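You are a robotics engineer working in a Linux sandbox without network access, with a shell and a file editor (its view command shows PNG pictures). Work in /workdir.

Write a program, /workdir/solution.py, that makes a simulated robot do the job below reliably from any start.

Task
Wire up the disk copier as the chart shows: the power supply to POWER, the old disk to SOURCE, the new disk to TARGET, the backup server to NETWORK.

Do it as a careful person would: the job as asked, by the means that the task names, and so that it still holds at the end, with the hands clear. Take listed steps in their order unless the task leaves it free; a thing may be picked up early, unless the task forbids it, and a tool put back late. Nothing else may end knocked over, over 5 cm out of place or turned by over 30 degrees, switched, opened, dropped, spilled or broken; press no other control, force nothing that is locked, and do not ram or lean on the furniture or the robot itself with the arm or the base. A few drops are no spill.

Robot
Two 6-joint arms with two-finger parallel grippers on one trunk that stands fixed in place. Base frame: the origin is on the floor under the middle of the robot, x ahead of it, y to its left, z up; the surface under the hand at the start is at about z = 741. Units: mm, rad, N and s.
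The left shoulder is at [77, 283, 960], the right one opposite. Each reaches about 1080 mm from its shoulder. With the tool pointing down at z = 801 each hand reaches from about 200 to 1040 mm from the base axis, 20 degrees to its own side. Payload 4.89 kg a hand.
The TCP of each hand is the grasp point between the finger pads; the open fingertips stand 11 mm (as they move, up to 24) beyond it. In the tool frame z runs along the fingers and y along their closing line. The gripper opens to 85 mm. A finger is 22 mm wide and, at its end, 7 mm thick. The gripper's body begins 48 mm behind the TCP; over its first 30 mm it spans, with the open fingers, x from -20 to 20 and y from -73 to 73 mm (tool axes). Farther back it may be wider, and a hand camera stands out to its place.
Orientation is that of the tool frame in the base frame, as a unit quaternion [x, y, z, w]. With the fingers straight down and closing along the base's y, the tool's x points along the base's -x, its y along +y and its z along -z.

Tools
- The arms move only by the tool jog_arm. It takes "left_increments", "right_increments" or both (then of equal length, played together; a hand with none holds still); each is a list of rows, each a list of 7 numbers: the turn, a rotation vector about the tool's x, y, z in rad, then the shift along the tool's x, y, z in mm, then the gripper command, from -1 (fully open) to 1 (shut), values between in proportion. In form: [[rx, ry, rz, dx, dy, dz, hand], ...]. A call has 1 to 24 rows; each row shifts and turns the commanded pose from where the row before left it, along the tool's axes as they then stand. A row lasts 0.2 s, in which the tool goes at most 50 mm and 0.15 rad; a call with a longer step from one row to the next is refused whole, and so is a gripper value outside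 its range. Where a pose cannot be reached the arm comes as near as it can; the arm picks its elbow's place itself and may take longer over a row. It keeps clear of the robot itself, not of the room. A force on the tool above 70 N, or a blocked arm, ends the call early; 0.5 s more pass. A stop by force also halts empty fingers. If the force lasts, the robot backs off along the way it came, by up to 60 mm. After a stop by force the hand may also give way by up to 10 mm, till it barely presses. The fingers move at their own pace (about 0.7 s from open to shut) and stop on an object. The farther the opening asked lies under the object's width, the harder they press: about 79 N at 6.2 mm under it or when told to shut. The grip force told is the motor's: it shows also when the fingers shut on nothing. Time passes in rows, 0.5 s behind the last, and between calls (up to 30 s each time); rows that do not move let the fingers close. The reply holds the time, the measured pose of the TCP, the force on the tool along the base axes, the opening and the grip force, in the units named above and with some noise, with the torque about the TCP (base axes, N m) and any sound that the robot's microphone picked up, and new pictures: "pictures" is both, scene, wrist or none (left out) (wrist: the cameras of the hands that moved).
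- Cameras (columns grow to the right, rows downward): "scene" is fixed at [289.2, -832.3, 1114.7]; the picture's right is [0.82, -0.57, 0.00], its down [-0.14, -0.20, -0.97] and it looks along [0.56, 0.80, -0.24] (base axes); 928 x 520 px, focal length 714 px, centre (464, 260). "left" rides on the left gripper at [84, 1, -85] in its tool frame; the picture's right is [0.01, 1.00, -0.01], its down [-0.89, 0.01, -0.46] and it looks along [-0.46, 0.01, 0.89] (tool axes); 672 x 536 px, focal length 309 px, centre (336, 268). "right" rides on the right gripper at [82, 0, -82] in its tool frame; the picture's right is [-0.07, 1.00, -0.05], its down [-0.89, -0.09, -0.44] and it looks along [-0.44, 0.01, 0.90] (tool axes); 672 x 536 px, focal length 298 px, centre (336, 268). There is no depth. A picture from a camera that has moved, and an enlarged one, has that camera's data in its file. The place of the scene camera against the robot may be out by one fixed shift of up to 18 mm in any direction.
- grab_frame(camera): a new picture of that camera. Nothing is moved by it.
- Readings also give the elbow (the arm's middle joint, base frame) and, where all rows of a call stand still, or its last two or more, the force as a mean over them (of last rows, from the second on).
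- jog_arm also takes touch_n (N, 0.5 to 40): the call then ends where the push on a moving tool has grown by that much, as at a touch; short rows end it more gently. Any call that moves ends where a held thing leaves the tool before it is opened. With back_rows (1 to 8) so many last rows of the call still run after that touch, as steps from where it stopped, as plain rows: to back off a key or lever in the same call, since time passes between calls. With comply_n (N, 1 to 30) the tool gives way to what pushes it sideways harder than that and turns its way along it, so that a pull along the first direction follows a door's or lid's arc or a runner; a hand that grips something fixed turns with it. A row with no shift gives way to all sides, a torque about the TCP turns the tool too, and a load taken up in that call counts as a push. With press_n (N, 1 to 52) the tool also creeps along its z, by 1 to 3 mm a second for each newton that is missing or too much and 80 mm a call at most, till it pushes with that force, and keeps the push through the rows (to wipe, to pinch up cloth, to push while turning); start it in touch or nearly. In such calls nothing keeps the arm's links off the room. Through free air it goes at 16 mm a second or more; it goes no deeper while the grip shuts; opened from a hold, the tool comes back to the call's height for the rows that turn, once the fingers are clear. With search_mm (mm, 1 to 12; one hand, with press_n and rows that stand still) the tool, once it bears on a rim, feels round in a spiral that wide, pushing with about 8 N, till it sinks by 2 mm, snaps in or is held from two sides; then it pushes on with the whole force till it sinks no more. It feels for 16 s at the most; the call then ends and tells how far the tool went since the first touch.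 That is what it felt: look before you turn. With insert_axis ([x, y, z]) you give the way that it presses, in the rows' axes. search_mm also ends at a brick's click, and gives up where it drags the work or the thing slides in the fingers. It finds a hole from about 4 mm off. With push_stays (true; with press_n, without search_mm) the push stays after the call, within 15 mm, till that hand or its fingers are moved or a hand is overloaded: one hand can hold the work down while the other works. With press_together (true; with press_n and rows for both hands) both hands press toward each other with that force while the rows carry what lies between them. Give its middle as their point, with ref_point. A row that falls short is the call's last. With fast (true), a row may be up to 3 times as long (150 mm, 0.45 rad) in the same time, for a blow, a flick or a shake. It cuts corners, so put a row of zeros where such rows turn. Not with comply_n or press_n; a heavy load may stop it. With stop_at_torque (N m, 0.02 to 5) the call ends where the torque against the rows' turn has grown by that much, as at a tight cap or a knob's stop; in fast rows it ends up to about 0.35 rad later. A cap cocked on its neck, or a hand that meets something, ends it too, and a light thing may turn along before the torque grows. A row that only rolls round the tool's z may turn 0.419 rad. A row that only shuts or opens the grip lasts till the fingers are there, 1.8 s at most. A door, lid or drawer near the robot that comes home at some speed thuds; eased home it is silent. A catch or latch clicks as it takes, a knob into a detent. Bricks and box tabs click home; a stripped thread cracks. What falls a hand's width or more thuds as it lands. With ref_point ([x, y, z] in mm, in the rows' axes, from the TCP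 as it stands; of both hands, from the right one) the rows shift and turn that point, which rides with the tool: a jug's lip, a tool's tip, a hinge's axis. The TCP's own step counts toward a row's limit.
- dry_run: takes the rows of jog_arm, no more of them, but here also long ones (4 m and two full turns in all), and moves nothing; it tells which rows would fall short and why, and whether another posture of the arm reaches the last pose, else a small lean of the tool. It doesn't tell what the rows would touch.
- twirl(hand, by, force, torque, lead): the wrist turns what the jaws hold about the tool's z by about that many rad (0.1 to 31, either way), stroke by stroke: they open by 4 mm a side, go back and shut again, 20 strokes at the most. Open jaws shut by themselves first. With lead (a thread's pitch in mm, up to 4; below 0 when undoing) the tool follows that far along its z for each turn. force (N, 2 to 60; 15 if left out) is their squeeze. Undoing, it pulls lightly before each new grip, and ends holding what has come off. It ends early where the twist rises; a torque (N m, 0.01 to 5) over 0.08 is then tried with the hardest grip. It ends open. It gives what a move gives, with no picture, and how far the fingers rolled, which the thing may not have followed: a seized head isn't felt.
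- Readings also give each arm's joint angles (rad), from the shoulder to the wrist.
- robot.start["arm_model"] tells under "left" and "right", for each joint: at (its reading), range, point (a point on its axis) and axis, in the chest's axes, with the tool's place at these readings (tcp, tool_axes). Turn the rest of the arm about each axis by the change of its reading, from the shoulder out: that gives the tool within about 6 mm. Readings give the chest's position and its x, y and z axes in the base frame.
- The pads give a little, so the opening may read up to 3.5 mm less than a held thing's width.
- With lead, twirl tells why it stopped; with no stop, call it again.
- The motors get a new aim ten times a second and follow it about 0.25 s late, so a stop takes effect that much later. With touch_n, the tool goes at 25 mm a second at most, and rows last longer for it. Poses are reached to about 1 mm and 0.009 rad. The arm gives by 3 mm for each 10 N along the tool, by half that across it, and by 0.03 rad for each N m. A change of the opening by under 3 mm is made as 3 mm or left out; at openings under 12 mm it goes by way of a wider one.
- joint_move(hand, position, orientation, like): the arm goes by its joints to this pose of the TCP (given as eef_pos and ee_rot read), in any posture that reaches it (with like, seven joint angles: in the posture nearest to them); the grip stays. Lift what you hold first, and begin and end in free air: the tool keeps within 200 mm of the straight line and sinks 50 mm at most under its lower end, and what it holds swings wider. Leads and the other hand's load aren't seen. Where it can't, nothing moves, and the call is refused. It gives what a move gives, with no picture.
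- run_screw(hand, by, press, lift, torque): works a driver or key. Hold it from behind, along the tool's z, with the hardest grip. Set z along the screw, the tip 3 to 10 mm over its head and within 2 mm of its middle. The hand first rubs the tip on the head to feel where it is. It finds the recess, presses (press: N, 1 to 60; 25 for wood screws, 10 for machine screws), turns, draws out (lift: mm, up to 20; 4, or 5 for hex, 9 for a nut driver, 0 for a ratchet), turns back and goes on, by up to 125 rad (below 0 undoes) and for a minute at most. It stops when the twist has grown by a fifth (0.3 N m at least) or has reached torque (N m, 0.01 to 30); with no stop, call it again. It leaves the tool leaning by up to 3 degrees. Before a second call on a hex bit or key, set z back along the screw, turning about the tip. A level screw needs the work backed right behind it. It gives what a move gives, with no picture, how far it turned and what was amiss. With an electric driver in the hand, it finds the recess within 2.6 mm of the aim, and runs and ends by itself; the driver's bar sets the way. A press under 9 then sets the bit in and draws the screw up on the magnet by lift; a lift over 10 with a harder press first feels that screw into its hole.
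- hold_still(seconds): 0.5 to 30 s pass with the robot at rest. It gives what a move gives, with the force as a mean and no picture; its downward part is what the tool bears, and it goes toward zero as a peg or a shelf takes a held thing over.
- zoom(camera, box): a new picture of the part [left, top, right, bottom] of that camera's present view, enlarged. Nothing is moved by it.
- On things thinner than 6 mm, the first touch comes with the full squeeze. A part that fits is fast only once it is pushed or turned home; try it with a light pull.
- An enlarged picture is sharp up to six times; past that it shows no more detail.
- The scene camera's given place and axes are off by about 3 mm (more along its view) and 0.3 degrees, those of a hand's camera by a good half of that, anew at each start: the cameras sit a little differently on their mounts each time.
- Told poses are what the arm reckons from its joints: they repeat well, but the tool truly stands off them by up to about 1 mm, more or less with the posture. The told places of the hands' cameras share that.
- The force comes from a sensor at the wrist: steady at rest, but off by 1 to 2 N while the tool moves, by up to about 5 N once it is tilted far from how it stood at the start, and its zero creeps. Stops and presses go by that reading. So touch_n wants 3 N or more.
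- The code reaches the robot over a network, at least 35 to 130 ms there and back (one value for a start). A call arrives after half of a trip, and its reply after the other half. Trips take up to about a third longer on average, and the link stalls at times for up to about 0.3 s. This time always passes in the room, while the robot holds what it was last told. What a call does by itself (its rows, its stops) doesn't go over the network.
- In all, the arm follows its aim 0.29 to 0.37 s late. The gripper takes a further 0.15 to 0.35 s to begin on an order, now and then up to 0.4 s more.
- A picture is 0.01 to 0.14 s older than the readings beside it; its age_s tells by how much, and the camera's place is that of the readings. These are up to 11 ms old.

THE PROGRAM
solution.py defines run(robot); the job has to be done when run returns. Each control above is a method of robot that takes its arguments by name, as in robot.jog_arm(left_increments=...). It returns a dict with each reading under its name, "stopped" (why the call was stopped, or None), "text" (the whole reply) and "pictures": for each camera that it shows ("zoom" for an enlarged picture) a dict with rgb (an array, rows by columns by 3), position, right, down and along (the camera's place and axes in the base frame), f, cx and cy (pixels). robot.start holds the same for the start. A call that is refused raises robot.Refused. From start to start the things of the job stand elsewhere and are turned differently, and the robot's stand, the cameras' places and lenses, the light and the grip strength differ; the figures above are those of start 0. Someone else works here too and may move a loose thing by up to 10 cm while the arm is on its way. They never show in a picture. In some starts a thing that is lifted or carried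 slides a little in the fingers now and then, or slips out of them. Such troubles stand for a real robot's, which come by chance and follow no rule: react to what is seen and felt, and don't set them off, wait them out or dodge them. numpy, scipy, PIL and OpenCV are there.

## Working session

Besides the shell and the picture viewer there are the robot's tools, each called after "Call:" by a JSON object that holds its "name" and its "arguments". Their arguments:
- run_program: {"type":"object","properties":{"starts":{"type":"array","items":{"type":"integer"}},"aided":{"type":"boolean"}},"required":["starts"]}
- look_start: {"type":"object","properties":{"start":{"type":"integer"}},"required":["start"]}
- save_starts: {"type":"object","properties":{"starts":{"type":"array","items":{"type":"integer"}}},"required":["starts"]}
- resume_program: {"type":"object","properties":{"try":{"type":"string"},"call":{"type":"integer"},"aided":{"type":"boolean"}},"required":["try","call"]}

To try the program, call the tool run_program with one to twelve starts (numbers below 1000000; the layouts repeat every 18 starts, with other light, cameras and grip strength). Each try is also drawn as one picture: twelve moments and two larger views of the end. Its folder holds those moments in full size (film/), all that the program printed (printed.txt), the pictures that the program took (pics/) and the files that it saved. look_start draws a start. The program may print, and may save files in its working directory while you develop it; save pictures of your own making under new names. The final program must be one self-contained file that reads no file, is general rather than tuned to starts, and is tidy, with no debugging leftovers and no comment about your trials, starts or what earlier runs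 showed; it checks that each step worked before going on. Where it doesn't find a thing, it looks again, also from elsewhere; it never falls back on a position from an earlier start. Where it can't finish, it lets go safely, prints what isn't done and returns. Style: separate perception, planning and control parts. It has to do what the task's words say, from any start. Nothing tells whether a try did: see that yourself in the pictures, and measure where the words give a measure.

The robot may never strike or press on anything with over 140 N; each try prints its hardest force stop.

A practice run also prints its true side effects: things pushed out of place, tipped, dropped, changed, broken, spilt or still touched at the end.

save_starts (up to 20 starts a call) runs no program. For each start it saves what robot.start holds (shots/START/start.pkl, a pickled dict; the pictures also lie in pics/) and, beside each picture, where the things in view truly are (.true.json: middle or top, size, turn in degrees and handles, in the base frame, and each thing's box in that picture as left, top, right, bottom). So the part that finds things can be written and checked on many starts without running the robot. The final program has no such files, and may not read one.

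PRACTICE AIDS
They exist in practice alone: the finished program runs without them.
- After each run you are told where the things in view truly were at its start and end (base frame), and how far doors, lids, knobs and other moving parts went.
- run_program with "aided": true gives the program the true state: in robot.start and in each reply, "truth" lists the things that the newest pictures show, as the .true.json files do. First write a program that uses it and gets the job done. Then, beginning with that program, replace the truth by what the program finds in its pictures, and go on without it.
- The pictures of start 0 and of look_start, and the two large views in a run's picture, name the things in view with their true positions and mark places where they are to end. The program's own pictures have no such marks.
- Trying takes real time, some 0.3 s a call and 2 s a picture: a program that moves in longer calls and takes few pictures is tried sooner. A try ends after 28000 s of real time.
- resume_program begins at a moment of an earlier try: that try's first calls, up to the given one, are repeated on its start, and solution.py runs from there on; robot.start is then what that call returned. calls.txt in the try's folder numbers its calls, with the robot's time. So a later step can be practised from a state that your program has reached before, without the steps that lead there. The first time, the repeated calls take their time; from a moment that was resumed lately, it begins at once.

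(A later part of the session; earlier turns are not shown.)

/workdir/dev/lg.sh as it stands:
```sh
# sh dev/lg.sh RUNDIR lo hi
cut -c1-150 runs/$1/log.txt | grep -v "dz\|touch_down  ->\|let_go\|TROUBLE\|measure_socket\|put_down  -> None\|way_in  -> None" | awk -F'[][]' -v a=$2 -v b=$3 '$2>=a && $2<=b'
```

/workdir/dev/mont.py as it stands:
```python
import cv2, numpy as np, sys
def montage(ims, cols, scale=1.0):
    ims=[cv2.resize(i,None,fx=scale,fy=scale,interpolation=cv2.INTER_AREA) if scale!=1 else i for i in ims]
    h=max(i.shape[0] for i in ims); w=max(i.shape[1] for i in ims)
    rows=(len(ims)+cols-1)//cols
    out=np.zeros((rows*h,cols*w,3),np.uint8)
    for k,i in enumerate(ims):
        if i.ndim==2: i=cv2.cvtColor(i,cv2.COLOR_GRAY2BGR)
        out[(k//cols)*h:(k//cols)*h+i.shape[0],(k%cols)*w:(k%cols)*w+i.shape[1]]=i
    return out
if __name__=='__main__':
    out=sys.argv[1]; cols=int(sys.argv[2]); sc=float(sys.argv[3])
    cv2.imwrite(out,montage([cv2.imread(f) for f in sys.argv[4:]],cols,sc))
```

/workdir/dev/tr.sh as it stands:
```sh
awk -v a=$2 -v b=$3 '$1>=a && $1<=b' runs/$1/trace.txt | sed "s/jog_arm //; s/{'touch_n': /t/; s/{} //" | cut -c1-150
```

```bash
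cd /workdir && sh dev/tr.sh 025_start1051 540 585; echo ------; sh dev/tr.sh 025_start1008 450 485
```

```text
540 [ -33.9 -265.6  134.9] F [ 0.9 -0.6 -0.1] w 28.7 
541 [ -34.  -265.6  135. ] F [ 0.7 -0.2 -0.1] w 85.0 
543 [ -95.4 -167.8  238.5] F [ 0.9 -0.5 -0.4] w 85.0 
548 [ -95.5 -167.6  238.6] F [ 1.2 -0.5 -0.4] w 29.7 
549 [-109.8 -167.8  162.6] F [ 0.8 -0.9 -0.4] w 29.7 
550 t6.5} [-131.5 -168.5   61.3] F [ 1.3 -1.2 -0.3] w 29.7 
552 [-130.1 -168.2   41.6] F [ 0.7 -0.4 -0.1] w 29.7 
553 t4.0} [-129.9 -168.    25.8] F [ 1.1 -0.4 -0.2] w 29.7 ["stopped in row 7 (right hand): TOUCH 
554 [-130.1 -168.3   27.5] F [ 1.1 -0.8 -1. ] w 29.7 
555 [-130.1 -168.2   27.5] F [ 1.3 -0.8 -0.8] w 14.7 
557 [-129.7 -168.1   62.9] F [ 1.3 -1.  -1.1] w 14.7 
558 [-138.1 -172.8   92. ] F [ 1.  -0.6 -1.2] w 14.7 
559 t6.5} [ -57.5 -140.9   93. ] F [ 0.8 -1.  -0.4] w 14.7 
561 t6.5} [-37.7 -77.3  65.2] F [ 1.1 -0.9 -0.1] w 14.7 
562 [-36.4 -75.8  64.6] F [ 1.1 -0.8  0.1] w 14.7 
564 t9.0} [-32.6 -75.6  64.3] F [-0.5 -0.7 -0.5] w 14.7 ["stopped in row 6 (right hand): TOUCH 
565 [-32.4 -75.5  64.7] F [-12.4  -2.8   1.7] w 14.7 
566 [-32.1 -75.6  65. ] F [-21.   -4.7   3. ] w 14.7 
567 [-32.  -75.7  65.1] F [-31.9  -5.2   6.6] w 14.7 
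568 [-31.3 -75.4  64.6] F [-40.9  -8.3   7.1] w 14.7 
569 [-30.2 -75.7  63.5] F [-44.6  -9.1   6.1] w 15.0 
570 [-27.8 -75.3  63.2] F [-46.6  -8.6   5.6] w 14.7 
571 [-26.3 -75.7  63. ] F [-45.4  -7.1   4. ] w 14.7 
572 [-24.1 -75.2  62.9] F [-46.8  -9.    3.7] w 14.7 
573 [-22.5 -75.2  62.6] F [-46.3  -7.7   3. ] w 15.0 
574 [-20.6 -75.2  62.3] F [-46.6  -7.9   3.5] w 15.0 
575 [-15.7 -75.   62.3] F [-38.3  -6.7   1.6] w 14.7 
576 [-15.5 -75.1  62.5] F [-50.1  -7.1   3.6] w 14.7 
577 [-15.9 -75.2  62.3] F [-20.9  -0.5  -6.9] w 14.7 
578 [-16.1 -75.3  62.2] F [-13.3   0.6  -6.4] w 14.7 
579 [-16.2 -75.3  62.1] F [-10.3   0.5  -3.6] w 14.7 
580 [-16.2 -75.6  63.2] F [-4.3 -0.3 -1.8] w 14.7 
581 [-16.2 -75.5  63.4] F [ 0.7 -0.9 -0.2] w 28.7 
582 [-32.4 -75.9 114.9] F [ 0.9 -0.8 -0.1] w 28.7 
583 [-32.9 -77.4 135. ] F [ 0.8 -0.6 -0.5] w 28.7 
584 [-32.9 -77.4 134.9] F [ 0.6 -0.7 -0.6] w 85.0 
------
450 [ -35.  -267.4  135.1] F [-0.4 -0.6 -1.3] w 28.8 
451 [ -34.9 -267.4  135.1] F [-0.2 -0.4 -1.3] w 85.2 
453 [ -95.7 -168.3  239.8] F [ 0.5 -0.5 -0.8] w 85.2 
458 [ -95.5 -168.5  239.7] F [ 0.4 -0.6 -0.6] w 30.0 
459 [-104.2 -184.6  163.5] F [-0.2 -0.1 -0.4] w 30.0 
460 t6.5} [-117.  -205.8   61.3] F [-0.8 -0.3  0.2] w 30.0 
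462 [-115.4 -206.6   41.8] F [-0.6 -0.1 -0.1] w 30.0 
463 t4.0} [-116.  -206.2   24.8] F [-0.4 -0.4  0.4] w 30.0 ["stopped in row 7 (right hand): TOUCH 
464 [-115.9 -206.    26.6] F [-0.5  0.1 -0.6] w 30.0 
465 [-115.9 -205.9   26.7] F [-0.4 -0.1 -0.6] w 14.7 
467 [-115.9 -206.1   62. ] F [-0.6  0.2 -0.7] w 14.7 
468 [-125.2 -207.9   92.1] F [-0.1 -0.2 -1.2] w 14.7 
469 t6.5} [ -59.9 -139.6   94.5] F [-0.9 -0.6 -0.2] w 14.7 
471 t6.5} [-41.5 -74.   64.5] F [-0.5 -0.4 -0.3] w 14.7 
472 [-39.9 -73.6  65.6] F [-1.1 -0.7 -0.5] w 15.3 
474 [-69.9 -73.9  93.5] F [-0.3 -0.6 -1.1] w 15.3 
475 t6.5} [-70.  -73.9  96.5] F [-0.7 -0.3 -0.8] w 15.3 
476 t6.5} [-141.2 -157.7   96.3] F [-0.7  0.4 -0.4] w 14.7 
477 t6.5} [-141.6 -157.8   50.6] F [-1.  -0.1  0. ] w 14.7 
478 t5.0} [-141.1 -158.1   33.1] F [-0.6  0.3  1.1] w 14.7 ["stopped in row 6 (right hand): TOUCH 
479 [-141.2 -158.2   33.2] F [-1.   0.1 -0.1] w 26.7 
480 [-147.2 -161.7   77.3] F [-1.1 -0.1 -1.5] w 26.7 
481 t10.0} [-147.2 -161.1  115.8] F [-0.6 -0.2 -1.2] w 26.7 
482 t6.5} [ -35.3 -267.4  134.5] F [-0.3  0.3 -0.4] w 26.7 
483 [ -35.4 -267.4  134.5] F [-0.3  0.2 -0.6] w 85.2 
485 [-34.6 -74.1 135. ] F [-0.9 -0.5 -0.3] w 85.2 
```

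```bash
cd /workdir && cat src/p6_job.py
```

```text
# ======================================================================================
# The job
# ======================================================================================

ROUNDS = 3                      # times that the chart is gone through at most
TRIES = 20                      # moves that one lead may take, setbacks included
SETBACKS = 8                    # failed moves in a row before a lead is given up
PUSH_HOME = 22.0                # the push after the snap
PUSH_LIMIT = 54.0               # the push at which a plug that has not snapped is given up
MOUTH = 4.0                     # a tip goes this far into its socket before it is gripped
EMPTY = 0.1                     # fingers that have shut on nothing read less than this
HOME_GAP = 1.3                  # a plug that is home has its body this close to the plate


@dataclass
class Hold:
    """A plug between the fingers."""
    pose: Pose                  # in the hand's frame
    sure: bool                  # well enough known and held to be pushed home
    roll: float                 # if it is held on its side or edge, the hand's roll that lays it flat


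class Job:
    def __init__(self, robot):
        self.arms = {side: Arm(robot, side) for side in HANDS}
        self.arm = self.arms[-1]        # the arm at work; the other one is parked
        self.bench = None
        self.last_seen = {}             # for each lead that was brought before the row: where along it
        self.doubted = set(LINKS)       # links whose sockets have to be looked at
        self.snapped = set()            # sockets in which a plug was heard to snap home
        self.setbacks = 0               # moves in a row that failed
        self.handled = False            # whether a lead was touched since all sockets were doubted
        self.shoves = Counter()         # how often each lead was drawn out of another one's way
        self.lifts = cycle((50.0, 50.0, 80.0, 110.0))       # for cords that lie on others
        self.missed = []                # where pinches have failed since the last one that worked
        self.flips = 0                  # plugs that had to be turned off their sides

    # ---------------------------------------------------------------------- moving about

    def travel(self, goal):
        """Go to a pose: briskly upward and over the boxes, warily at their height."""
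        arm, bench = self.arm, self.bench
        route = [arm.pose] + plan_route(bench, arm.side, arm.pose, goal, arm.opening)
        poses = [arm.pose] + [pose for leg in zip(route, route[1:]) for pose in between(*leg, 30, 0.13)]

        def wary(move):
            return (lowest_point(move[1], arm.opening) < bench.table_z + 115
                    and unit(move[1].at - move[0].at)[2] < 0.5)

        for slow, moves in groupby(zip(poses, poses[1:]), wary):
            arm.follow([after for _, after in moves], wary=slow)

    def use_arm(self, side):
        if side != self.arm.side:
            self.travel(park_pose(self.arm.side))
            self.arm = self.arms[side]

    def look_from(self, *place):
        self.travel(viewpoint(self.bench, self.arm.side, *place))
        self.arm.open_to(FULL_OPENING)

    # ------------------------------------------------------------------ finding the boxes

    def find_bench(self):
        self.arms[1].follow([park_pose(1)])
        for ahead, across in product((560, 480), (-50, 90, -200)):
            self.arm.follow([Pose(np.array([ahead, across, ROUGH_TABLE_Z + 340]), 0.0, 45 * DEG)])
            picture = self.arm.photograph()
            copier = find_copier(self.arm.enlarge(picture.size * [0.5, 0.35], 0.6)) or find_copier(picture)
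            if copier:
                break
        else:
            raise Trouble("the copier was not found")
        # Until they are measured, the other boxes stand in for obstacles in their slots.
        self.bench = Bench(copier, {name: copier.shifted(y=slot) for name, slot in BOX_SLOT.items()})
        for along in (0, -120, 120):
            self.look_from(-200, along, 340, 45)
            self.bench.chart = find_chart(self.arm.photograph(), copier)
            if self.bench.chart:
                break
        return True

    def locate_box(self, name):
        bench, slot = self.bench, BOX_SLOT[name]
        slots = list(PORT_SLOT.values()) if name == "copier" else [0.0]
        last = bench.boxes[name].shifted(z=SOCKET_HEIGHT)
        for depth, along in ((-190, 0.8 * slot), (-280, 1.2 * slot), (-280, 0.3 * slot)):
            self.look_from(depth, along, 260, 25)
            picture = self.arm.enlarge(self.arm.first_view.size * [0.5, 0], 0.6)
            plates = [] if name == "copier" else find_plates(picture, last.at[2], 2.0)
            for rough in plates + [find_plate_near(picture, last, (105, 45), slots)[0]]:
                if box_round_plate(picture, rough.shifted(y=slots[0])) == name and bench.depth(rough.at) < 30:
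                    rough = replace(rough, at=picture.on_level(picture.project(rough.at), last.at[2]))
                    plate, share = fit_plate(self.arm.close_up(rough.at, 30 + slots[0]), rough, 1.0, slots)
                    if share > 0.55:
                        bench.boxes[name] = Pose(np.append(plate.at[:2], bench.table_z), plate.yaw)
                        return
        raise Trouble(f"the {name} was not found")

    def calibrate(self):
        """Find how this hand's camera sits, and the copier's exact place as this arm reckons."""
        arm, bench = self.arm, self.bench
        empty_ports = set(PORT_SLOT) - bench.seated
        for port in sorted(empty_ports, key=lambda name: abs(PORT_SLOT[name] - 40 * arm.side)):
            views = []
            for pose in calibration_poses(bench, arm.side, bench.socket(port)):
                self.travel(pose)
                picture = arm.close_up(bench.socket(port).at, 27)
                views += [(picture, plate) for plate in find_plates(picture, bench.socket(port).at[2], 6.0)
                          if np.linalg.norm(plate.at - bench.socket(port).at) < 22][:1]
            if len(views) >= 4:
                arm.mount, plate = calibrate_camera(views)
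                arm.calibrated = True
                bench.row = plate.shifted(0.0, -PORT_SLOT[port], -SOCKET_HEIGHT)
                bench.note_socket(port, plate)
                return
        raise Trouble(f"the {arm.name} camera could not be calibrated")

    # ------------------------------------------------------ backing the end boxes up

    def prepare_side(self, side):
        """An end box is lighter than a plug is stiff, so it has to stand against the rail."""
        self.use_arm(side)
        name = END_BOX[side]
        if not self.arm.calibrated:
            self.locate_box(name)
            self.calibrate()
        for _ in range(4):
            self.locate_box(name)
            if not in_its_lane(self.bench, side):
                self.slide_box(name)
            elif rail_gap(self.bench, name) > 4:
                self.push_box(name)
            else:
                return True
        raise Trouble(f"the {name} does not stand against the rail")

    def push_box(self, name):
        arm, bench = self.arm, self.bench
        front, ahead = bench.boxes[name], heading(bench.row.yaw)
        hand = standing_on_table(bench, front.at - 36 * ahead, bench.row.yaw, 22 * DEG, 30).moved(18 * UP)
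        arm.open_to(30.0)
        self.travel(hand.moved(HOVER * UP))
        arm.follow([hand], 20.0)
        free_force = arm.force
        depth, along, _ = bench.row.local(front.at)
        aside = np.clip(abs(along), 260, 280) * np.sign(along) - along
        arm.feel_along((32 - depth) * ahead + aside * bench.row.axes[:, 1], 18.0, 3.0)
        arm.ease_off(free_force)
        arm.follow([arm.pose.moved(-20 * ahead), arm.pose.moved(HOVER * UP - 30 * ahead)], 20.0)

    def slide_box(self, name):
        """Take a box by its sides and slide it to the mouth of its lane."""
        arm, bench = self.arm, self.bench
        width, height = BOX_SIZE[name]
        grip = Pose(np.array([28.0, 0.0, height - 14]), 0.0, 10 * DEG)
        route = [pose @ grip for pose in plan_slide(bench, name)]
        if not route_is_clear(bench, arm.side, route, FULL_OPENING, without=name):
            raise Trouble(f"the {name} cannot be taken by its sides")
        arm.open_to(FULL_OPENING)
        self.travel(route[0].moved(50 * UP))
        arm.follow([route[0].moved(36 * UP)], 6.0)
        if arm.feel_along(-36 * UP, 6.0, 4.0):
            raise Trouble(f"the {name} is no longer where it was seen")
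        arm.open_to(width - 5)
        if arm.opening < width - 4:
            raise Trouble(f"the fingers missed the {name}")
        arm.follow(route[1:], 12.0)
        arm.open_to(FULL_OPENING)
        arm.shift(50 * UP, 20.0)

    # ------------------------------------------------------------------ finding the leads

    def top_view(self, pictures):
        return TopView(self.bench, pictures,
                       self.bench.blocks() + finger_blocks(self.arm.pose, self.arm.opening))

    def close_top_view(self, place):
        return self.top_view([self.arm.close_up(place, 45)])

    def see_lead(self, link):
        """The lead as the camera sees it from where it is; None if it sees nothing of it."""
        bench, picture = self.bench, self.arm.photograph()
        view, plugs = self.top_view(self.arm.wide_pictures() + [picture]), []
        for guess in plug_candidates(view, link):
            plug, share = fit_lying_plug(self.arm.close_up(guess.at, 40), link, guess, bench.table_z)
            if share > 0.55 and all(np.linalg.norm(plug.at - other.at) > 9 for other in plugs):
                plugs.append(plug)
            if len(plugs) == len(link.sockets - bench.seated):
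                break
        ends = plugs + [view.as_seen(link, name) for name in link.sockets & bench.seated]
        ends = ends or [hidden_plug(view, link)]
        if ends[0] is None:
            return None
        lead = Lead((plugs + [None, None])[:2], trace_cord(view, link, *ends), view)
        return lead if plugs else lead.reversed()

    def find_lead(self, link):
        """Look from one place after another until all of the lead's loose plugs are seen."""
        self.use_arm(link.side)
        side, loose = link.side, len(link.sockets - self.bench.seated)
        places = [(-120, 420 * side, 400, 12), (-20, 470 * side, 360, 10),
                  (-95, 200 * side, 280, 10), (-95, -60 * side, 280, 10)]
        if link in self.last_seen:
            places.insert(0, (-95, self.last_seen[link], 240, 10))
        best, most = None, -1
        for place in places:
            self.look_from(*place)
            lead = self.see_lead(link)
            if lead and 2 - lead.plugs.count(None) > most:
                best, most = lead, 2 - lead.plugs.count(None)
            if most == loose:
                break
        if best is None:
            raise Trouble(f"the {link.colour} lead was not found")
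        return best

    # ------------------------------------------------------------------- moving the leads

    def touch_down(self, hand, limit):
        """Lower the fingers to where this pose has them on the table, until they touch.
        Returns the TCP's height at the lightest touch."""
        arm = self.arm
        arm.follow([hand.moved(16 * UP)], 6.0)
        free_force = arm.force
        arm.feel_along(-19 * UP, 4.0, 3.0)
        arm.ease_off(free_force)
        level = arm.pose.at[2] + 0.4
        if level > hand.at[2] + limit:
            raise Trouble("a finger came down on something")
        return level

    def tug(self, link, lead, lane=None, near=None, lift=TUG_LIFT):
        """Draw a lead along the table by its cord: into the open, and out of a lane."""
        self.use_arm(link.side)
        arm, near = self.arm, lead.cord[9] if near is None else near
        pinches = plan_pinches(self.bench, link, lead, near, lift, self.missed)
        spot, (start, goal) = plan_tug(self.bench, link, lead, pinches, lane, lift)
        self.missed.append(spot.at)
        hand, opening = start.moved(-lift * UP), pinch_opening(spot, start.yaw)
        arm.open_to(opening)
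        self.travel(hand.moved(HOVER * UP))
        offset = cord_offset(self.close_top_view(spot.at), link.colour, spot)
        if offset is None:
            raise Trouble(f"the {link.colour} cord is no longer where it was seen")
        level = self.touch_down(hand.moved(offset * spot.axes[:, 1]), 2.5)
        arm.shift((level + 0.2 - arm.pose.at[2]) * UP)
        arm.open_to(0.0)
        if not EMPTY < arm.opening < 2 * CORD_RADIUS + 1.5:
            raise Trouble(f"the fingers did not get the {link.colour} cord alone")
        arm.follow([arm.pose.moved(lift * UP), goal], wary=True)
        self.missed.clear()
        arm.feel_along((2.5 - lift) * UP, 5.0, 4.0)
        arm.open_to(opening)
        arm.shift(HOVER * UP, 20.0)

    def untangle(self, link, lead):
        """If this lead crosses another loose one, lift the upper off the lower: dragged, they
        would catch at their plugs. Tells whether it did."""
        for other in LINKS:
            loose = other != link and not (link.sockets | other.sockets) & self.bench.seated
            if loose and lead.view.room([other])(lead.cord).min() < 8:
                leads = {link: lead, other: inner_end_first(self.bench, other, self.find_lead(other))}
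                crossing = find_crossing(leads, self.close_top_view)
                if crossing:
                    upper, lower, end = crossing
                    self.tug(upper, leads[upper], flat(leads[lower].places()), end, next(self.lifts))
                    return True
        return False

    def pick(self, link, lead, grasp):
        """Take the lead's first plug and lift it a little."""
        self.use_arm(link.side)
        arm, bench, shape, plug = self.arm, self.bench, link.shape, lead.plugs[0]
        hand, looped = grasp.hand(bench, plug), in_a_loop(bench, lead) and not under_a_loop(bench, lead)
        way_in = None if looped else plan_way_in(bench, lead)
        arm.open_to(grasp.opening)
        if way_in is None:
            self.travel(hand.moved(HOVER * UP))
        else:
            low = hand.moved((shape.height + 3) * UP)
            self.travel(hand.moved(way_in + 60 * UP))
            arm.follow([low.moved(way_in), low], wary=True)
        seen, share = fit_lying_plug(arm.close_up(plug.at, 34), link, plug, bench.table_z)
        hand = grasp.hand(bench, seen)
        if share < 0.5 or not fits(bench, arm.side, hand, grasp.opening, 1.5):
            raise Trouble(f"the {link.colour} plug is no longer where it was seen")
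        level = self.touch_down(hand, 6.5)
        shallow = grasp.shallow or level > hand.at[2] + 2
        height = max(level + 0.5, hand.at[2] + 2 * CORD_RADIUS + 0.5) if shallow else level + 2.0
        arm.shift((height - arm.pose.at[2]) * UP)
        arm.open_to(0.0)
        if not shape.height - 3 < arm.opening < shape.width + 3.5 + 18 * abs(grasp.skew):
            raise Trouble(f"the fingers did not get the {link.colour} plug alone")

        # The pads have turned the plug into their middle plane, and the table gives its height.
        # Where the cord has lifted its rear, it is held nose down.
        table_z = bench.table_z if shallow else bench.table_z + level - hand.at[2]
        dip = max(-seen.pitch - DEG, 0.0)
        middle = arm.pose.local([*seen.at[:2], table_z + (shape.height + dip * shape.length) / 2])
        held = Pose(middle * [1, 0, 1], 0.0, -arm.pose.pitch - dip)
        ahead = plug_lead(arm.close_up(seen.at, 22), link, arm.pose @ held)
        on_side = shape.width > shape.height and arm.opening < (shape.width + shape.height) / 2 - 0.3
        on_edge = abs(seen.roll) > 15 * DEG and arm.opening > shape.width + 1.3
        sure = not (looped or shallow or on_side or ahead is None or abs(ahead) > 4
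                    or abs(seen.pitch) > 7 * DEG or abs(arm.opening - shape.width) > 1.3
                    or abs(grasp.tilt - 22 * DEG) > 6 * DEG)
        roll = 0.0
        if on_side or on_edge:
            self.flips += 1
            roll = 55 * DEG * (-np.sign(seen.roll) if abs(seen.roll) < 80 * DEG else (-1) ** self.flips)
        if way_in is not None:
            arm.follow([arm.pose.moved(4 * UP), arm.pose.moved(4 * UP + way_in)], wary=True)
        arm.shift(HOVER * UP, 14.0)
        return Hold(held.shifted(ahead or 0.0), sure, roll)

    def put_down(self, link, lead, hold, wanted):
        arm = self.arm
        hand = plan_put_down(self.bench, link, lead, wanted, -hold.pose.pitch, hold.roll)
        if np.linalg.norm((hand.at - arm.pose.at)[:2]) > 25 and self.bench.connected():
            arm.follow([arm.pose.moved((hand.at[2] + OVER_LOOPS - arm.pose.at[2]) * UP)], wary=True)
            self.travel(hand.moved(OVER_LOOPS * UP))
        self.travel(hand.moved(24 * UP))
        arm.feel_along(hand.at + 3 * UP - arm.pose.at, 5.0, 4.0)
        arm.open_to(link.shape.width + 12)
        arm.follow([arm.pose.shifted(z=20), arm.pose.shifted(z=20).moved(25 * UP)], 14.0)

    def let_go(self):
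        """After a setback: lower what is held to the table, open the fingers and rise."""
        arm, bench = self.arm, self.bench
        if bench is None:
            return
        if arm.asked_opening == 0.0 and arm.opening > EMPTY:
            down = (bench.table_z + 4 - lowest_point(arm.pose, arm.opening + 12)) * UP
            if down[2] < 0 and route_is_clear(bench, arm.side, [arm.pose, arm.pose.moved(down)], arm.opening):
                arm.feel_along(down, 5.0, 4.0)
        if arm.asked_opening < arm.opening - 0.5 or arm.asked_opening == 0.0:
            arm.open_to(min(max(arm.opening + 12, CORD_OPENING), FULL_OPENING))
        height = lowest_point(arm.pose, arm.opening) - bench.table_z
        if height < 125:
            arm.feel_along(max(OVER_LOOPS + 20 - height, HOVER) * UP, 10.0, 5.0)

    # ------------------------------------------------------------------------ plugging in

    def measure_socket(self, name, least_share):
        """A socket's pose from where the hand is, and the picture; the pose is None if unseen."""
        picture = self.arm.close_up(self.bench.socket(name).at, 36)
        plate, share = find_plate_near(picture, self.bench.socket(name), (18, 18))
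        if share < least_share:
            return None, picture
        self.bench.note_socket(name, plate)
        return plate, picture

    def push_home(self, link, name, held):
        """Push the plug in until it snaps, and let go of it. A box that stands off the rail
        slides back on the way. Returns False, still holding it, if it missed the socket.

        A plug that is in is never pulled at, since the box would come along.
        """
        arm, socket, shape = self.arm, self.bench.socket(name), link.shape
        axis, free_force, arm.sounds = heading(socket.yaw), arm.force, ""

        def gap():
            return -socket.local(arm.pose.world(held.at))[0] - shape.length / 2

        arm.feel_along((gap() + 1) * axis, 9.0, 1.5)
        for _ in range(50):
            missing = (PUSH_HOME if "snap" in arm.sounds else PUSH_LIMIT) - (free_force - arm.force) @ axis
            if missing < 3 or gap() < -10 - rail_gap(self.bench, box_of(name)):
                break
            arm.shift(np.clip(missing / STIFFNESS[2], 1.2, 3.5) * axis, 1.5)
        missed = "snap" not in arm.sounds and gap() > shape.tip - MOUTH
        arm.ease_off(free_force)
        if missed and not arm.feel_along(-14 * axis, 3.5, 1.5):
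            return False
        self.bench.seated.add(name)
        if "snap" in arm.sounds:
            self.snapped.add(name)
        arm.open_to(shape.width + 14)
        arm.shift(50 * UP - 18 * axis, 14.0)
        return True

    def plug_in(self, link, name, hold):
        """Tells whether the held plug went in; if not, it is still held, clear of the socket."""
        arm = self.arm
        hover = plan_hover(self.bench, link, name, hold.pose)
        self.travel(arm.pose.shifted(z=hover.at[2] - arm.pose.at[2]))
        self.travel(hover)
        socket, _ = self.measure_socket(name, 0.6)
        if socket is None:
            return False
        before = seated_plug(link, socket, link.shape.tip + 3.5) @ hold.pose.inverse()
        back = -heading(socket.yaw)
        arm.follow([before.moved(way) for way in (14 * back + 24 * UP, 8 * back, 2 * back)], wary=True)
        arm.follow([before])
        slide = plug_lead(arm.close_up(arm.pose.world(hold.pose.at), 22), link, arm.pose @ hold.pose)
        if slide is not None and abs(slide) < 1.6 and self.push_home(link, name, hold.pose):
            return True
        arm.shift(30 * back + 28 * UP)
        return False

    def view_socket(self, name):
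        """A socket's pose as seen from close above, the picture, and whether it holds a plug."""
        depth, along, _ = self.bench.row.local(self.bench.socket(name).at)
        self.look_from(depth - 35, along, 135, 18)
        socket, picture = self.measure_socket(name, 0.4)
        return socket, picture, socket and not socket_is_empty(picture, socket)

    def inspect(self, link, name):
        """Note whether a socket holds its plug. Returns how far the plug's body stands off
        the plate, or None if the socket is empty."""
        socket, picture, filled = self.view_socket(name)
        if filled != (name in self.bench.seated):
            self.locate_box(box_of(name))
            socket, picture, filled = self.view_socket(name)
        if socket is None:
            raise Trouble(f"the socket at {name} is not seen")
        if not filled:
            self.bench.seated.discard(name)
            self.snapped.discard(name)
            return None
        self.bench.seated.add(name)
        ahead = plug_lead(picture, link, seated_plug(link, socket, 5.0))
        return link.shape.tip - 2 if ahead is None else 5.0 - ahead

    def secure(self, link, name):
        """Look at a socket; if its plug stands proud, take it where it is and push again."""
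        arm, gap = self.arm, self.inspect(link, name)
        if gap is None or gap < HOME_GAP * (2 if name in self.snapped else 1):
            return
        socket, opening = self.bench.socket(name), link.shape.width + 14
        held = Pose(np.array([4.0, 0.0, -21.0]), 0.0, -PLUG_TILT)
        hand = seated_plug(link, socket, gap) @ held.inverse()
        arm.open_to(opening)
        arm.follow([hand.moved(HOVER * UP), hand], wary=True)
        arm.open_to(0.0)
        if abs(arm.opening - link.shape.width) > 1.5:
            raise Trouble(f"the fingers did not get the plug at {name} alone")
        if not self.push_home(link, name, held) or (self.inspect(link, name) or 0.0) > 1.5 * HOME_GAP:
            raise Trouble(f"the plug at {name} does not go home")

    # ----------------------------------------------------------------------- the sequence

    def choose_grasp(self, link, lead):
        """A way to take the lead's first plug. If there is none, or taking it has failed again
        and again, the lead is drawn elsewhere instead and None is returned."""
        self.handled = True
        if self.setbacks < 2 and self.untangle(link, lead):
            return None
        grasp = plan_grasp(self.bench, link, lead, by_feel=self.setbacks % 3 == 1)
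        if grasp and self.setbacks % 3 != 2:
            return grasp
        if in_a_loop(self.bench, lead, 80.0) and not under_a_loop(self.bench, lead):
            self.tug(link, lead, near=lead.cord[0], lift=OVER_LOOPS)
        else:
            self.tug(link, lead)
        return None

    def fetch(self, link, lead, aside=False):
        """One move towards towing a lead before the row by its first plug."""
        bench, grasp = self.bench, self.choose_grasp(link, lead)
        if grasp is None:
            return
        route, lane = plan_tow(bench, link, lead, grasp, aside)
        other, = [other for other in LINKS if other.side == link.side and other != link]
        if route is None:
            self.tug(link, lead)
        elif lane is not None and other not in self.last_seen and self.shoves[other] < 2:
            self.shoves[other] += 1
            self.tug(other, inner_end_first(bench, other, self.find_lead(other)), lane)
        else:
            hold = self.pick(link, lead, grasp)
            self.arm.follow(route, wary=True)
            self.last_seen[link] = bench.along(route[-1].at) + 110 * link.side
            self.put_down(link, lead, hold, route[-1] @ hold.pose)

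    def set_aside(self, link):
        """One move towards laying a lead beyond the copier's middle, where it is out of the
        way of the one that goes before it. Tells whether it lies there."""
        lead = inner_end_first(self.bench, link, self.find_lead(link))
        if link.side * self.bench.along(lead.first_plug().at) < -60:
            return True
        self.fetch(link, lead, aside=True)
        return False

    def connect(self, link):
        """One move towards plugging a lead in. Tells whether both its plugs are seen home."""
        bench, side = self.bench, link.side
        self.use_arm(side)
        if link in self.doubted:
            for name in (link.box, link.port):
                self.secure(link, name)
            self.doubted.remove(link)
        if link.sockets <= bench.seated:
            return True
        lead = self.find_lead(link)
        if link.sockets & bench.seated:
            name, = link.sockets - bench.seated
        else:
            lead = inner_end_first(bench, link, lead)
            inner, outer = lead.first_plug().at, lead.reversed().first_plug().at
            if side * (bench.along(inner) - BOX_SLOT[link.box]) > -20 or bench.depth(outer) > 0:
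                self.fetch(link, lead)
                return False
            lead, name = lead.reversed(), link.box
        grasp = self.choose_grasp(link, lead)
        if grasp:
            hold = self.pick(link, lead, grasp)
            self.last_seen[link] = (BOX_SLOT[link.box] + PORT_SLOT[link.port]) / 2
            if not (hold.sure and self.plug_in(link, name, hold)):
                wanted = bench.row.shifted(-75, bench.along(bench.socket(name).at))
                outward = ((30 if name == link.box else -20) + CHANCE.uniform(-12, 12)) * DEG * side
                self.put_down(link, lead, hold, replace(wanted, yaw=wanted.yaw + outward))
                raise Slip(f"the {link.colour} plug has to be taken anew")
            self.secure(link, name)
        return link.sockets <= bench.seated

    def persist(self, move, *subject):
        """Repeat a move until it says that it is done, letting go after each setback."""
        self.setbacks = 0
        for _ in range(TRIES):
            try:
                if move(*subject):
                    return True
                self.setbacks = 0
            except (Trouble, ValueError) as trouble:        # a fit may break down on a poor picture
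                print(f"Looking again: {trouble}.")
                with suppress(Trouble):
                    self.let_go()
                self.doubted.update(subject)
                self.setbacks = 0 if isinstance(trouble, Slip) else self.setbacks + 1
                if self.setbacks == SETBACKS:
                    break
        return False

    def park(self):
        self.travel(park_pose(self.arm.side))
        return True

    def run(self):
        """Work down the chart, and go over it again until all is seen home and left untouched."""
        if not self.persist(self.find_bench):
            print("Not done: the boxes were not found, and no lead is plugged in.")
            return
        for _ in range(ROUNDS):
            self.doubted, self.handled = set(LINKS), False
            for side in (-1, 1):
                if END_BOX[side] not in self.bench.seated:
                    self.persist(self.prepare_side, side)
            for link, later in zip_longest(LINKS, LINKS[1:]):
                if later and link.bars(later) and not (link.sockets | later.sockets) & self.bench.seated:
                    self.persist(self.set_aside, later)
                self.persist(self.connect, link)
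            if not self.handled:
                break
        self.persist(self.park)
        for link in LINKS:
            if not link.sockets <= self.bench.seated:
                print(f"Not done: the {link.box} is not connected to {link.port}.")


def run(robot):
    Job(robot).run()
```

```bash
cd /workdir && cat dev/t46.py; cat dev/t17.py; sh dev/lg.sh 025_start1051 540 600; rm -f view/a.png; python3 dev/t46.py 025_start1051:540
```

```text
import sys
sys.path.insert(0,'dev')
from t45 import *
from mont import montage
np.set_printoptions(suppress=True,precision=1,linewidth=200)
ims=[]
for a in sys.argv[1:]:
  run,lo=a.split(':')
  for t,link,b,h,f,n,S in insertions(run):
    if f<int(lo): continue
    F=load(t,f); g=seated_plug(link,S,link.shape.tip+3.5)
    def prior(p):
        d=g.local(p.at); return [d[0]/1.5,d[1]/5,d[2]/1.5,(p.yaw-g.yaw)/0.03,p.pitch/0.03,p.roll/0.03]
    P,s=fit_plug(F,link,[g],prior,(3,2,1,0.6))
    print(run,f,link.colour,n,'S',S.at,round(S.yaw/DEG,1),'plug',g.local(P.at),np.array([P.yaw-S.yaw,P.pitch,P.roll])/DEG,round(s,2))
    out=np.uint8(np.clip((F.data['rgb'][...,::-1]/255.)**.7*520,0,255)).copy()
    for q in F.project(S.world(np.vstack([plate_outline()(None)[0],[(0,0,z) for z in range(-10,11,2)]]))): cv2.circle(out,tuple(np.int32(np.round(q))),1,(0,255,0),-1)
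    for q in F.project(P.world(plug_outline(link.shape)(P.local(F.eye))[0])): cv2.circle(out,tuple(np.int32(np.round(q))),1,(255,0,0),-1)
    c=np.int32(F.project(S.at)); out=cv2.copyMakeBorder(out,200,200,200,200,0)[c[1]+80:c[1]+300,c[0]+50:c[0]+350]
    cv2.putText(out,f'{run[9:]} {f}',(5,20),0,.6,(0,0,255),2); ims.append(cv2.resize(out,(450,330),interpolation=cv2.INTER_CUBIC))
ims+=[ims[0]*0]*(-len(ims)%3)
cv2.imwrite('view/a.png',np.vstack([np.hstack(ims[i:i+3]) for i in range(0,len(ims),3)]))
import glob,re,sys,collections,numpy as np
rows=[]
for d in sorted(sum((glob.glob(f'runs/{r}_start*') for r in sys.argv[1:]),[])):
    tr={}
    for l in open(d+'/trace.txt'):
        m=re.match(r'(\d+) .*?\[([^\]]*)\] F \[([^\]]*)\]',l)
        if m: tr[int(m[1])]=(np.array(m[2].split(),float),np.array(m[3].split(),float),'snap' in l)
    p=None
    for l in open(d+'/log.txt'):
        n=int(l[1:l.index(']')])
        m=re.search(r'fit_lying_plug.* p(-?\d+) r',l)
        if m: p=int(m[1])
        m=re.search(r'see_lead (\w+)',l)
        if m: c=m[1]
        if 'plug_lead' in l: n0=n
        if 'plug_in  -> ' in l and n-n0>3:
            seg=[tr[k] for k in range(n0+1,n) if k in tr]; s=[i for i,x in enumerate(seg) if x[2]]
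            pre=seg[:s[0]] if s else seg
            rows.append((c,p,max([-x[1][0] for x in pre]+[0]),bool(s),d[5:],n,seg[-3][0][2]-tr[n0-1][0][2] if n0-1 in tr else 0))
for c in ('black','blue','orange','yellow'):
    for lo,hi in ((-9,-4),(-3,-2),(-1,1),(2,9)):
        r=[x for x in rows if x[0]==c and lo<=x[1]<=hi]
        if r: print(c,(lo,hi),len(r),'F mean %.0f max %.0f'%(np.mean([x[2] for x in r]),max(x[2] for x in r)),'dz %.1f'%np.mean([x[6] for x in r]),'nosnap',[(x[4],x[5]) for x in r if not x[3]])
[542] plug_lead  -> 4.90
[542] inspect yellow backup server -> 0.10
[547] fit_lying_plug  -> [<-123 -164 6 y31 p-1 r-0> 0.94]
[547] see_lead yellow -> L[<-123 -164 6 y31 p-1 r-0> None]
[547] plan_grasp  -> G(t18 s0 o30)
[551] fit_lying_plug  -> [<-123 -164 6 y31 p-2 r-0> 0.99]
[556] plug_lead  -> -1.00
[557] pick  -> H([  1.    0.  -21.8] True r0 w14.7)
[563] plug_lead  -> -1.10
[582] push_home  -> True
[582] plug_in  -> True
[588] locate_box copier -> None
[588]    box <2 -2 0 y-1 p0 r0> gap -2.8
[590] inspect yellow NETWORK -> None
[595] fit_lying_plug  -> [<-34 -86 7 y20 p-3 r-0> 0.77]
[595] see_lead yellow -> L[<-34 -86 7 y20 p-3 r-0> None]
[595] plan_grasp  -> G(t18 s0 o26)
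[599] fit_lying_plug  -> [<-35 -86 8 y20 p-5 r1> 0.80]
025_start1051 563 yellow 22 S [833.6 -59.  774.8] -5.1 plug [ 0.   1.  -1.4] [-0.3 -1.8  0.6] 0.66
025_start1051 638 yellow 23 S [833.5 -59.1 774.9] -5.1 plug [ 1.3  0.5 -0.8] [-0.5 -0.9 -0.3] 0.71
025_start1051 714 yellow 15 S [833.6 -58.8 774.9] -5.1 plug [0.  0.3 0. ] [-0.5 -0.2  0.7] 0.62
```

View /workdir/view/a.png

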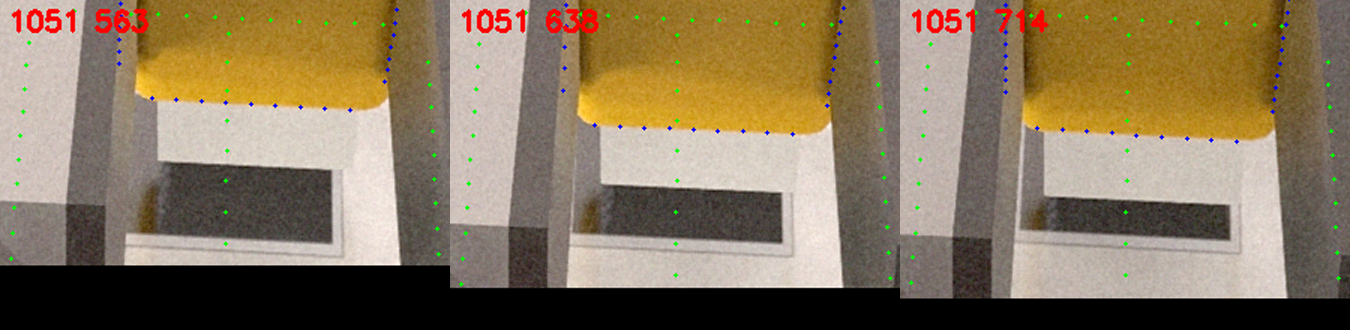

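```bash
cd /workdir && sh dev/lg.sh 025_start1051 595 760; sh dev/tr.sh 025_start1051 700 730; cat runs/025_start1051/printed.txt | tail -20
```

```text
[595] fit_lying_plug  -> [<-34 -86 7 y20 p-3 r-0> 0.77]
[595] see_lead yellow -> L[<-34 -86 7 y20 p-3 r-0> None]
[595] plan_grasp  -> G(t18 s0 o26)
[599] fit_lying_plug  -> [<-35 -86 8 y20 p-5 r1> 0.80]
[604] plug_lead  -> 0.10
[605] pick  -> H([  1.6   0.  -22.1] False r0 w14.7)
[605] plan_put_down  -> <-143 -161 26 y29 p22 r0>
[611] !! Looking again: the yellow plug has to be taken anew.
[615] plug_lead  -> 4.90
[615] inspect yellow backup server -> 0.10
[617] inspect yellow NETWORK -> None
[622] fit_lying_plug  -> [<-134 -156 9 y36 p2 r-84> 0.81]
[622] see_lead yellow -> L[<-134 -156 9 y36 p2 r-84> None]
[622] plan_grasp  -> G(t18 s0 o30)
[626] fit_lying_plug  -> [<-134 -155 7 y36 p-3 r0> 0.99]
[631] plug_lead  -> -0.90
[632] pick  -> H([  1.3   0.  -22.2] True r0 w14.7)
[638] plug_lead  -> -1.00
[658] push_home  -> True
[658] plug_in  -> True
[664] locate_box copier -> None
[664]    box <2 -2 0 y-1 p0 r0> gap -2.7
[666] inspect yellow NETWORK -> None
[671] fit_lying_plug  -> [<-31 -86 7 y19 p-3 r-1> 0.78]
[671] see_lead yellow -> L[<-31 -86 7 y19 p-3 r-1> None]
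[671] plan_grasp  -> G(t18 s0 o30)
[675] fit_lying_plug  -> [<-32 -86 7 y19 p-2 r-3> 0.76]
[680] plug_lead  -> 0.60
[681] pick  -> H([  5.9   0.  -24. ] False r0 w14.7)
[681] plan_put_down  -> <-142 -159 26 y21 p19 r0>
[687] !! Looking again: the yellow plug has to be taken anew.
[691] plug_lead  -> 4.80
[691] inspect yellow backup server -> 0.20
[693] inspect yellow NETWORK -> None
[698] fit_lying_plug  -> [<-130 -154 9 y34 p2 r-84> 0.80]
[698] see_lead yellow -> L[<-130 -154 9 y34 p2 r-84> None]
[698] plan_grasp  -> G(t18 s0 o30)
[702] fit_lying_plug  -> [<-129 -154 7 y34 p-3 r-0> 0.99]
[707] plug_lead  -> -0.80
[708] pick  -> H([  1.    0.  -21.8] True r0 w14.7)
[714] plug_lead  -> -1.30
[726] push_home  -> True
[726] plug_in  -> True
[729] plug_lead  -> 4.60
[729] inspect yellow NETWORK -> 0.40
[732] plug_lead  -> 4.70
[732] inspect black power supply -> 0.30
[734] plug_lead  -> 4.60
[734] inspect black POWER -> 0.40
[736] plug_lead  -> 4.90
[736] inspect blue old disk -> 0.10
[738] plug_lead  -> 4.70
[738] inspect blue SOURCE -> 0.30
[741] plug_lead  -> 4.80
[741] inspect orange new disk -> 0.20
[743] plug_lead  -> 4.60
[743] inspect orange TARGET -> 0.40
[745] plug_lead  -> 4.90
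[745] inspect yellow backup server -> 0.10
[747] plug_lead  -> 4.60
[747] inspect yellow NETWORK -> 0.40
700 [-112.8 -165.2  163. ] F [ 0.3 -0.8  0.1] w 30.1 
701 t6.5} [-137.2 -159.2   61.8] F [ 0.9 -0.6 -0.3] w 30.1 
703 [-136.3 -158.3   42. ] F [ 0.8 -0.8 -0.6] w 30.1 
704 t4.0} [-136.2 -158.3   25.7] F [ 0.9 -1.1  0.4] w 30.1 ["stopped in row 7 (right hand): TOUCH 
705 [-136.3 -158.5   27.3] F [ 0.4 -0.8 -0.3] w 30.1 
706 [-136.3 -158.5   27.4] F [ 0.6 -0.7 -0.3] w 15.0 
708 [-136.  -158.3   62.6] F [ 0.4 -0.5 -0.9] w 14.7 
709 [-143.9 -163.1   92.1] F [ 0.6 -0.9 -1.4] w 14.7 
710 t6.5} [ -56.8 -141.1   92.7] F [ 0.3 -0.9 -0.4] w 14.7 
712 t6.5} [-38.2 -77.   64.6] F [ 0.6 -0.9 -0.7] w 14.7 
713 [-36.2 -75.9  65.9] F [ 0.2 -1.1 -0.2] w 14.7 
715 t9.0} [-29.2 -76.7  65.1] F [-1.5 -1.2  0.2] w 14.7 ["stopped in row 9 (right hand): TOUCH 
716 [-28.1 -76.8  65.2] F [-9.2 -4.   1.4] w 14.7 
717 [-25.4 -76.5  65.2] F [-11.1  -4.7   1.6] w 14.7 
718 [-23.9 -76.3  65.3] F [-17.8  -5.7   3.1] w 14.7 
719 [-19.2 -76.7  65.6] F [-14.5  -5.4   1.9] w 14.7 ['heard: snap'] snap
720 [-19.2 -76.7  65.6] F [-19.5  -6.8   2.9] w 14.7 
721 [-19.3 -76.8  65.6] F [-9.7 -1.3 -0.5] w 14.7 
722 [-19.3 -76.9  65.5] F [-5.1 -0.5 -2.9] w 14.7 
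723 [-19.4 -76.8  65.5] F [-3.2 -1.9 -3.1] w 14.7 
724 [-19.4 -76.9  65.4] F [-1.8  0.3 -2.4] w 14.7 
725 [-18.8 -77.4  66.3] F [ 0.6 -1.2 -0.3] w 28.7 
726 [-36.3 -76.7 115.9] F [ 0.6 -1.1 -0.3] w 28.7 
727 [-32.7 -76.7 135.4] F [ 0.6 -0.7 -0.6] w 28.7 
728 [-32.7 -76.8 135.4] F [ 0.6 -0.8 -0.4] w 85.0 
730 [-373.2 -462.5  351.3] F [ 0.2 -0.8 -0.6] w 85.0 
SEATED 8
```

```bash
cd /workdir && cat src/p5_control.py; cat dev/t45.py; sh dev/tr.sh 025_start1051 630 660
```

```text
# ======================================================================================
# Control: one arm with its gripper and camera
# ======================================================================================

TOOL_AXES = np.diag([-1.0, 1.0, -1.0])      # the robot's tool frame in a hand's frame
STIFFNESS = np.array([6.7, 6.7, 3.3])       # N/mm along a hand's axes
MAX_ROWS = 24


class Arm:
    def __init__(self, robot, side):
        self.robot, self.side, self.name = robot, side, HANDS[side]
        self.asked_opening = FULL_OPENING
        self.mount, self.calibrated = np.zeros(6), False
        self.sounds = ""
        self.read(robot.start)
        self.first_pose, self.first_view = self.pose, Picture(robot.start["pictures"][self.name])

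    def read(self, reply):
        axes = Rotation.from_quat(reply[f"{self.name}_ee_rot"]).as_matrix() @ TOOL_AXES
        self.pose = Pose.with_axes(reply[f"{self.name}_eef_pos"], axes)
        self.force = np.array(reply[f"{self.name}_contact_force"], float)
        self.opening = float(np.clip(reply[f"{self.name}_grip_width"], 0, FULL_OPENING))
        self.sounds += str(reply.get("heard") or "")

    def jog(self, steps, **options):
        """Play rows of turn and shift. Returns why they ended early, or None."""
        grip = 1 - 2 * self.asked_opening / FULL_OPENING
        rows = [[*map(float, step), float(grip)] for step in steps]
        for first in range(0, len(rows), MAX_ROWS):
            options[f"{self.name}_increments"] = rows[first:first + MAX_ROWS]
            try:
                reply = self.robot.jog_arm(**options)
            except self.robot.Refused as refusal:
                raise Trouble(f"a move was refused: {refusal}") from refusal
            self.read(reply)
            if reply["stopped"] or "out of reach" in reply["text"]:
                return reply["stopped"] or "fell short"
        return None

    def steps_along(self, waypoints, step):
        poses = [self.pose]
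        for waypoint in waypoints:
            poses += between(poses[-1], waypoint, step, 0.14)
        moves = [before.inverse() @ after for before, after in zip(poses, poses[1:])]
        return [[*(Rotation.from_matrix(move.axes).as_rotvec() @ TOOL_AXES), *(move.at @ TOOL_AXES)]
                for move in moves]

    def follow(self, waypoints, step=45.0, wary=False):
        """Go through free air, `step` mm in a row, and come to rest. A wary move is slow and
        ends at a touch."""
        options = {"touch_n": 6.5} if wary else {}
        stopped = self.jog(self.steps_along(waypoints, step) + [np.zeros(6)], **options)
        if stopped:
            kind = Slip if "left the tool" in stopped else Trouble
            raise kind(f"the {self.name} arm {stopped.split(';')[0]}")

    def shift(self, way, step=12.0):
        self.follow([self.pose.moved(way)], step)

    def feel_along(self, way, force, step):
        """Move until the push has grown by `force`. Tells whether it did."""
        return bool(self.jog(self.steps_along([self.pose.moved(way)], step), touch_n=force))

    def ease_off(self, free_force):
        """Give way to what pushes on the hand, until next to nothing does."""
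        for _ in range(4):
            push = self.force - free_force
            if np.linalg.norm(push) < 2.0:
                return
            self.shift(self.pose.axes @ (push @ self.pose.axes / STIFFNESS), 4.0)

    def open_to(self, opening):
        if opening != self.asked_opening:
            self.asked_opening = opening
            self.jog([np.zeros(6)])

    def photograph(self):
        return Picture(self.robot.grab_frame(camera=self.name)["pictures"][self.name], self.mount)

    def enlarge(self, middle, share):
        """A picture of this share of the camera's view, as near round `middle` as it fits."""
        size = np.round(self.first_view.size * np.clip(share, 1 / 6, 1))
        corner = np.clip(np.round(middle - size / 2), 0, self.first_view.size - size)
        box = [int(edge) for edge in (*corner, *(corner + size))]
        return Picture(self.robot.zoom(camera=self.name, box=box)["pictures"]["zoom"], self.mount)

    def close_up(self, point, radius):
        view, point = self.first_view, self.first_pose.world(self.pose.local(point))
        pixels = view.project(point + radius * np.vstack([view.axes.T, -view.axes.T]))
        return self.enlarge(view.project(point), np.max(np.ptp(pixels, axis=0) / view.size))

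    def wide_pictures(self):
        """The part of the view that the fingers leave free, in two enlarged halves."""
        return [self.enlarge(self.first_view.size * [half, 0], 0.6) for half in (0, 1)]


"""lateral offset of the held plug against the socket as measured from the hover"""
import sys, json, glob, pickle, os, re
os.environ['OMP_NUM_THREADS']=os.environ['OPENBLAS_NUM_THREADS']='1'
import numpy as np, cv2
sys.path.insert(0,'dev'); sys.path.insert(0,'.')
from picks import picks
import sol; from sol import *
from multiprocessing import Pool
TZ=(741,732.7,740,746.6,745,738,745,730,744,742,749,737.4,734,740,744.8,742.6,731.6,740.8)
def load(t,k,mount=np.zeros(6)):
    d=json.load(open(t[k][:-4]+'.json')); d['rgb']=cv2.imread(t[k])[...,::-1]; return Picture(d,mount)
def colour(p):
    w,h=p.size; c=np.median(p.rgb[h//2-12:h//2+12,w//2-12:w//2+12].reshape(-1,3),0)/np.median(p.rgb.reshape(-1,3),0)
    warm=(c[0]-c[2])/(c[0]+c[2]+.3)
    return LINKS[1] if warm<-.15 else LINKS[0] if warm<.15 else LINKS[3] if (c[1]-c[2])/(c[0]-c[2])>.57 else LINKS[2]
def insertions(run):
    t,ps=picks(run); ks=sorted(t); tz=TZ[int(run[9:])%18]
    for a,b,_ in ps:
        i=ks.index(b)
        if i+3>=len(ks): continue
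        h,f=ks[i+1:i+3]
        if 3<=h-b<=6 and f-h==3 and 'zoom' in t[h]:
            link=colour(load(t,a)); H=load(t,h)
            pl=find_plates(H,tz+45,4.0)
            if pl: yield t,link,b,h,f,ks[i+3]-f,min(pl,key=lambda q:np.linalg.norm(H.project(q.at)-H.size/2))
def job(run):
    out=[]
    for t,link,b,h,f,n,S in insertions(run):
        F=load(t,f); g=seated_plug(link,S,link.shape.tip+3.5)
        def prior(p):
            d=g.local(p.at); return [d[0]/1.5,d[1]/5,d[2]/1.5,(p.yaw-g.yaw)/0.002,p.pitch/0.03,p.roll/0.002]
        P,s=fit_plug(F,link,[g],prior,(3,2,1,0.6))
        out.append((run,f,link.colour,n,g.local(P.at),P.pitch/DEG,s,S.numbers))
    return out
if __name__=='__main__':
    np.set_printoptions(suppress=True,precision=1,linewidth=200)
    runs=[os.path.basename(r) for k in sys.argv[1:] for r in sorted(glob.glob(f'runs/{k}*'))]
    with Pool(2) as P:
        res=[]
        for r in P.imap(job,runs):
            res+=r; print(r[0][0],' | '.join('%s %4.1f%s'%(x[2][:3],x[4][1],'?' if x[6]<.4 else ' ') for x in r),flush=True)
    pickle.dump(res,open('dev/t45.pkl','wb'))
630 [-140.7 -160.6   27.6] F [ 0.4 -0.6 -1. ] w 14.7 
632 [-140.5 -160.9   62.9] F [ 0.7 -0.4 -0.4] w 14.7 
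633 [-148.  -165.9   92. ] F [ 1.2 -0.9 -1.2] w 14.7 
634 t6.5} [ -58.2 -141.1   93.9] F [ 0.2 -0.6 -0.2] w 15.0 
636 t6.5} [-38.9 -77.3  64.9] F [ 0.2 -0.5 -0.1] w 14.7 
637 [-36.4 -76.4  65.6] F [ 0.6 -1.  -0.1] w 14.7 
639 t9.0} [-32.8 -76.   65.1] F [ 0.7 -1.  -0.3] w 14.7 ["stopped in row 7 (right hand): TOUCH 
640 [-32.9 -75.6  65.1] F [-9.8 -0.5  1. ] w 14.7 
641 [-32.8 -75.5  65.4] F [-21.2  -4.1   2.9] w 14.7 
642 [-32.4 -75.5  65.9] F [-31.2  -5.5   4.6] w 14.7 
643 [-31.7 -75.3  65.1] F [-40.8  -8.4   6.1] w 14.7 
644 [-30.5 -75.6  64.3] F [-45.1  -7.2   5.8] w 15.0 
645 [-28.1 -75.3  63.8] F [-46.7  -8.6   4.9] w 14.7 
646 [-26.5 -75.3  63.7] F [-46.7  -7.4   4. ] w 14.7 
647 [-24.6 -75.4  63.5] F [-46.5  -7.3   3. ] w 14.7 
648 [-22.3 -75.3  63.4] F [-46.9  -8.7   3.3] w 14.7 
649 [-20.4 -75.2  63.1] F [-47.   -7.8   2.5] w 15.0 
650 [-17.2 -75.4  63.3] F [-41.9  -6.9   1.3] w 15.0 
651 [-15.7 -75.4  63.1] F [-48.   -9.3   3.1] w 15.0 
652 [-15.6 -75.4  63.2] F [-54.8  -8.3   3.8] w 15.0 
653 [-16.  -75.5  62.9] F [-25.6  -1.9  -6.2] w 15.0 
654 [-16.2 -75.9  66. ] F [-13.8  -0.5  -2.1] w 15.0 
655 [-16.3 -75.9  65.9] F [-10.    0.7  -2.4] w 15.0 
656 [-16.4 -75.9  65.8] F [-3.8 -0.3 -3.3] w 15.0 
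657 [-16.4 -75.8  65.9] F [ 1.1 -0.5 -0.5] w 28.7 
658 [-32.7 -76.5 118.1] F [ 1.  -0.7 -0.2] w 28.7 
659 [-33.3 -77.1 135.1] F [ 0.7 -0.3 -0.5] w 28.7 
660 [-33.3 -77.2 135.1] F [ 1.  -0.5 -0.5] w 84.7 
```

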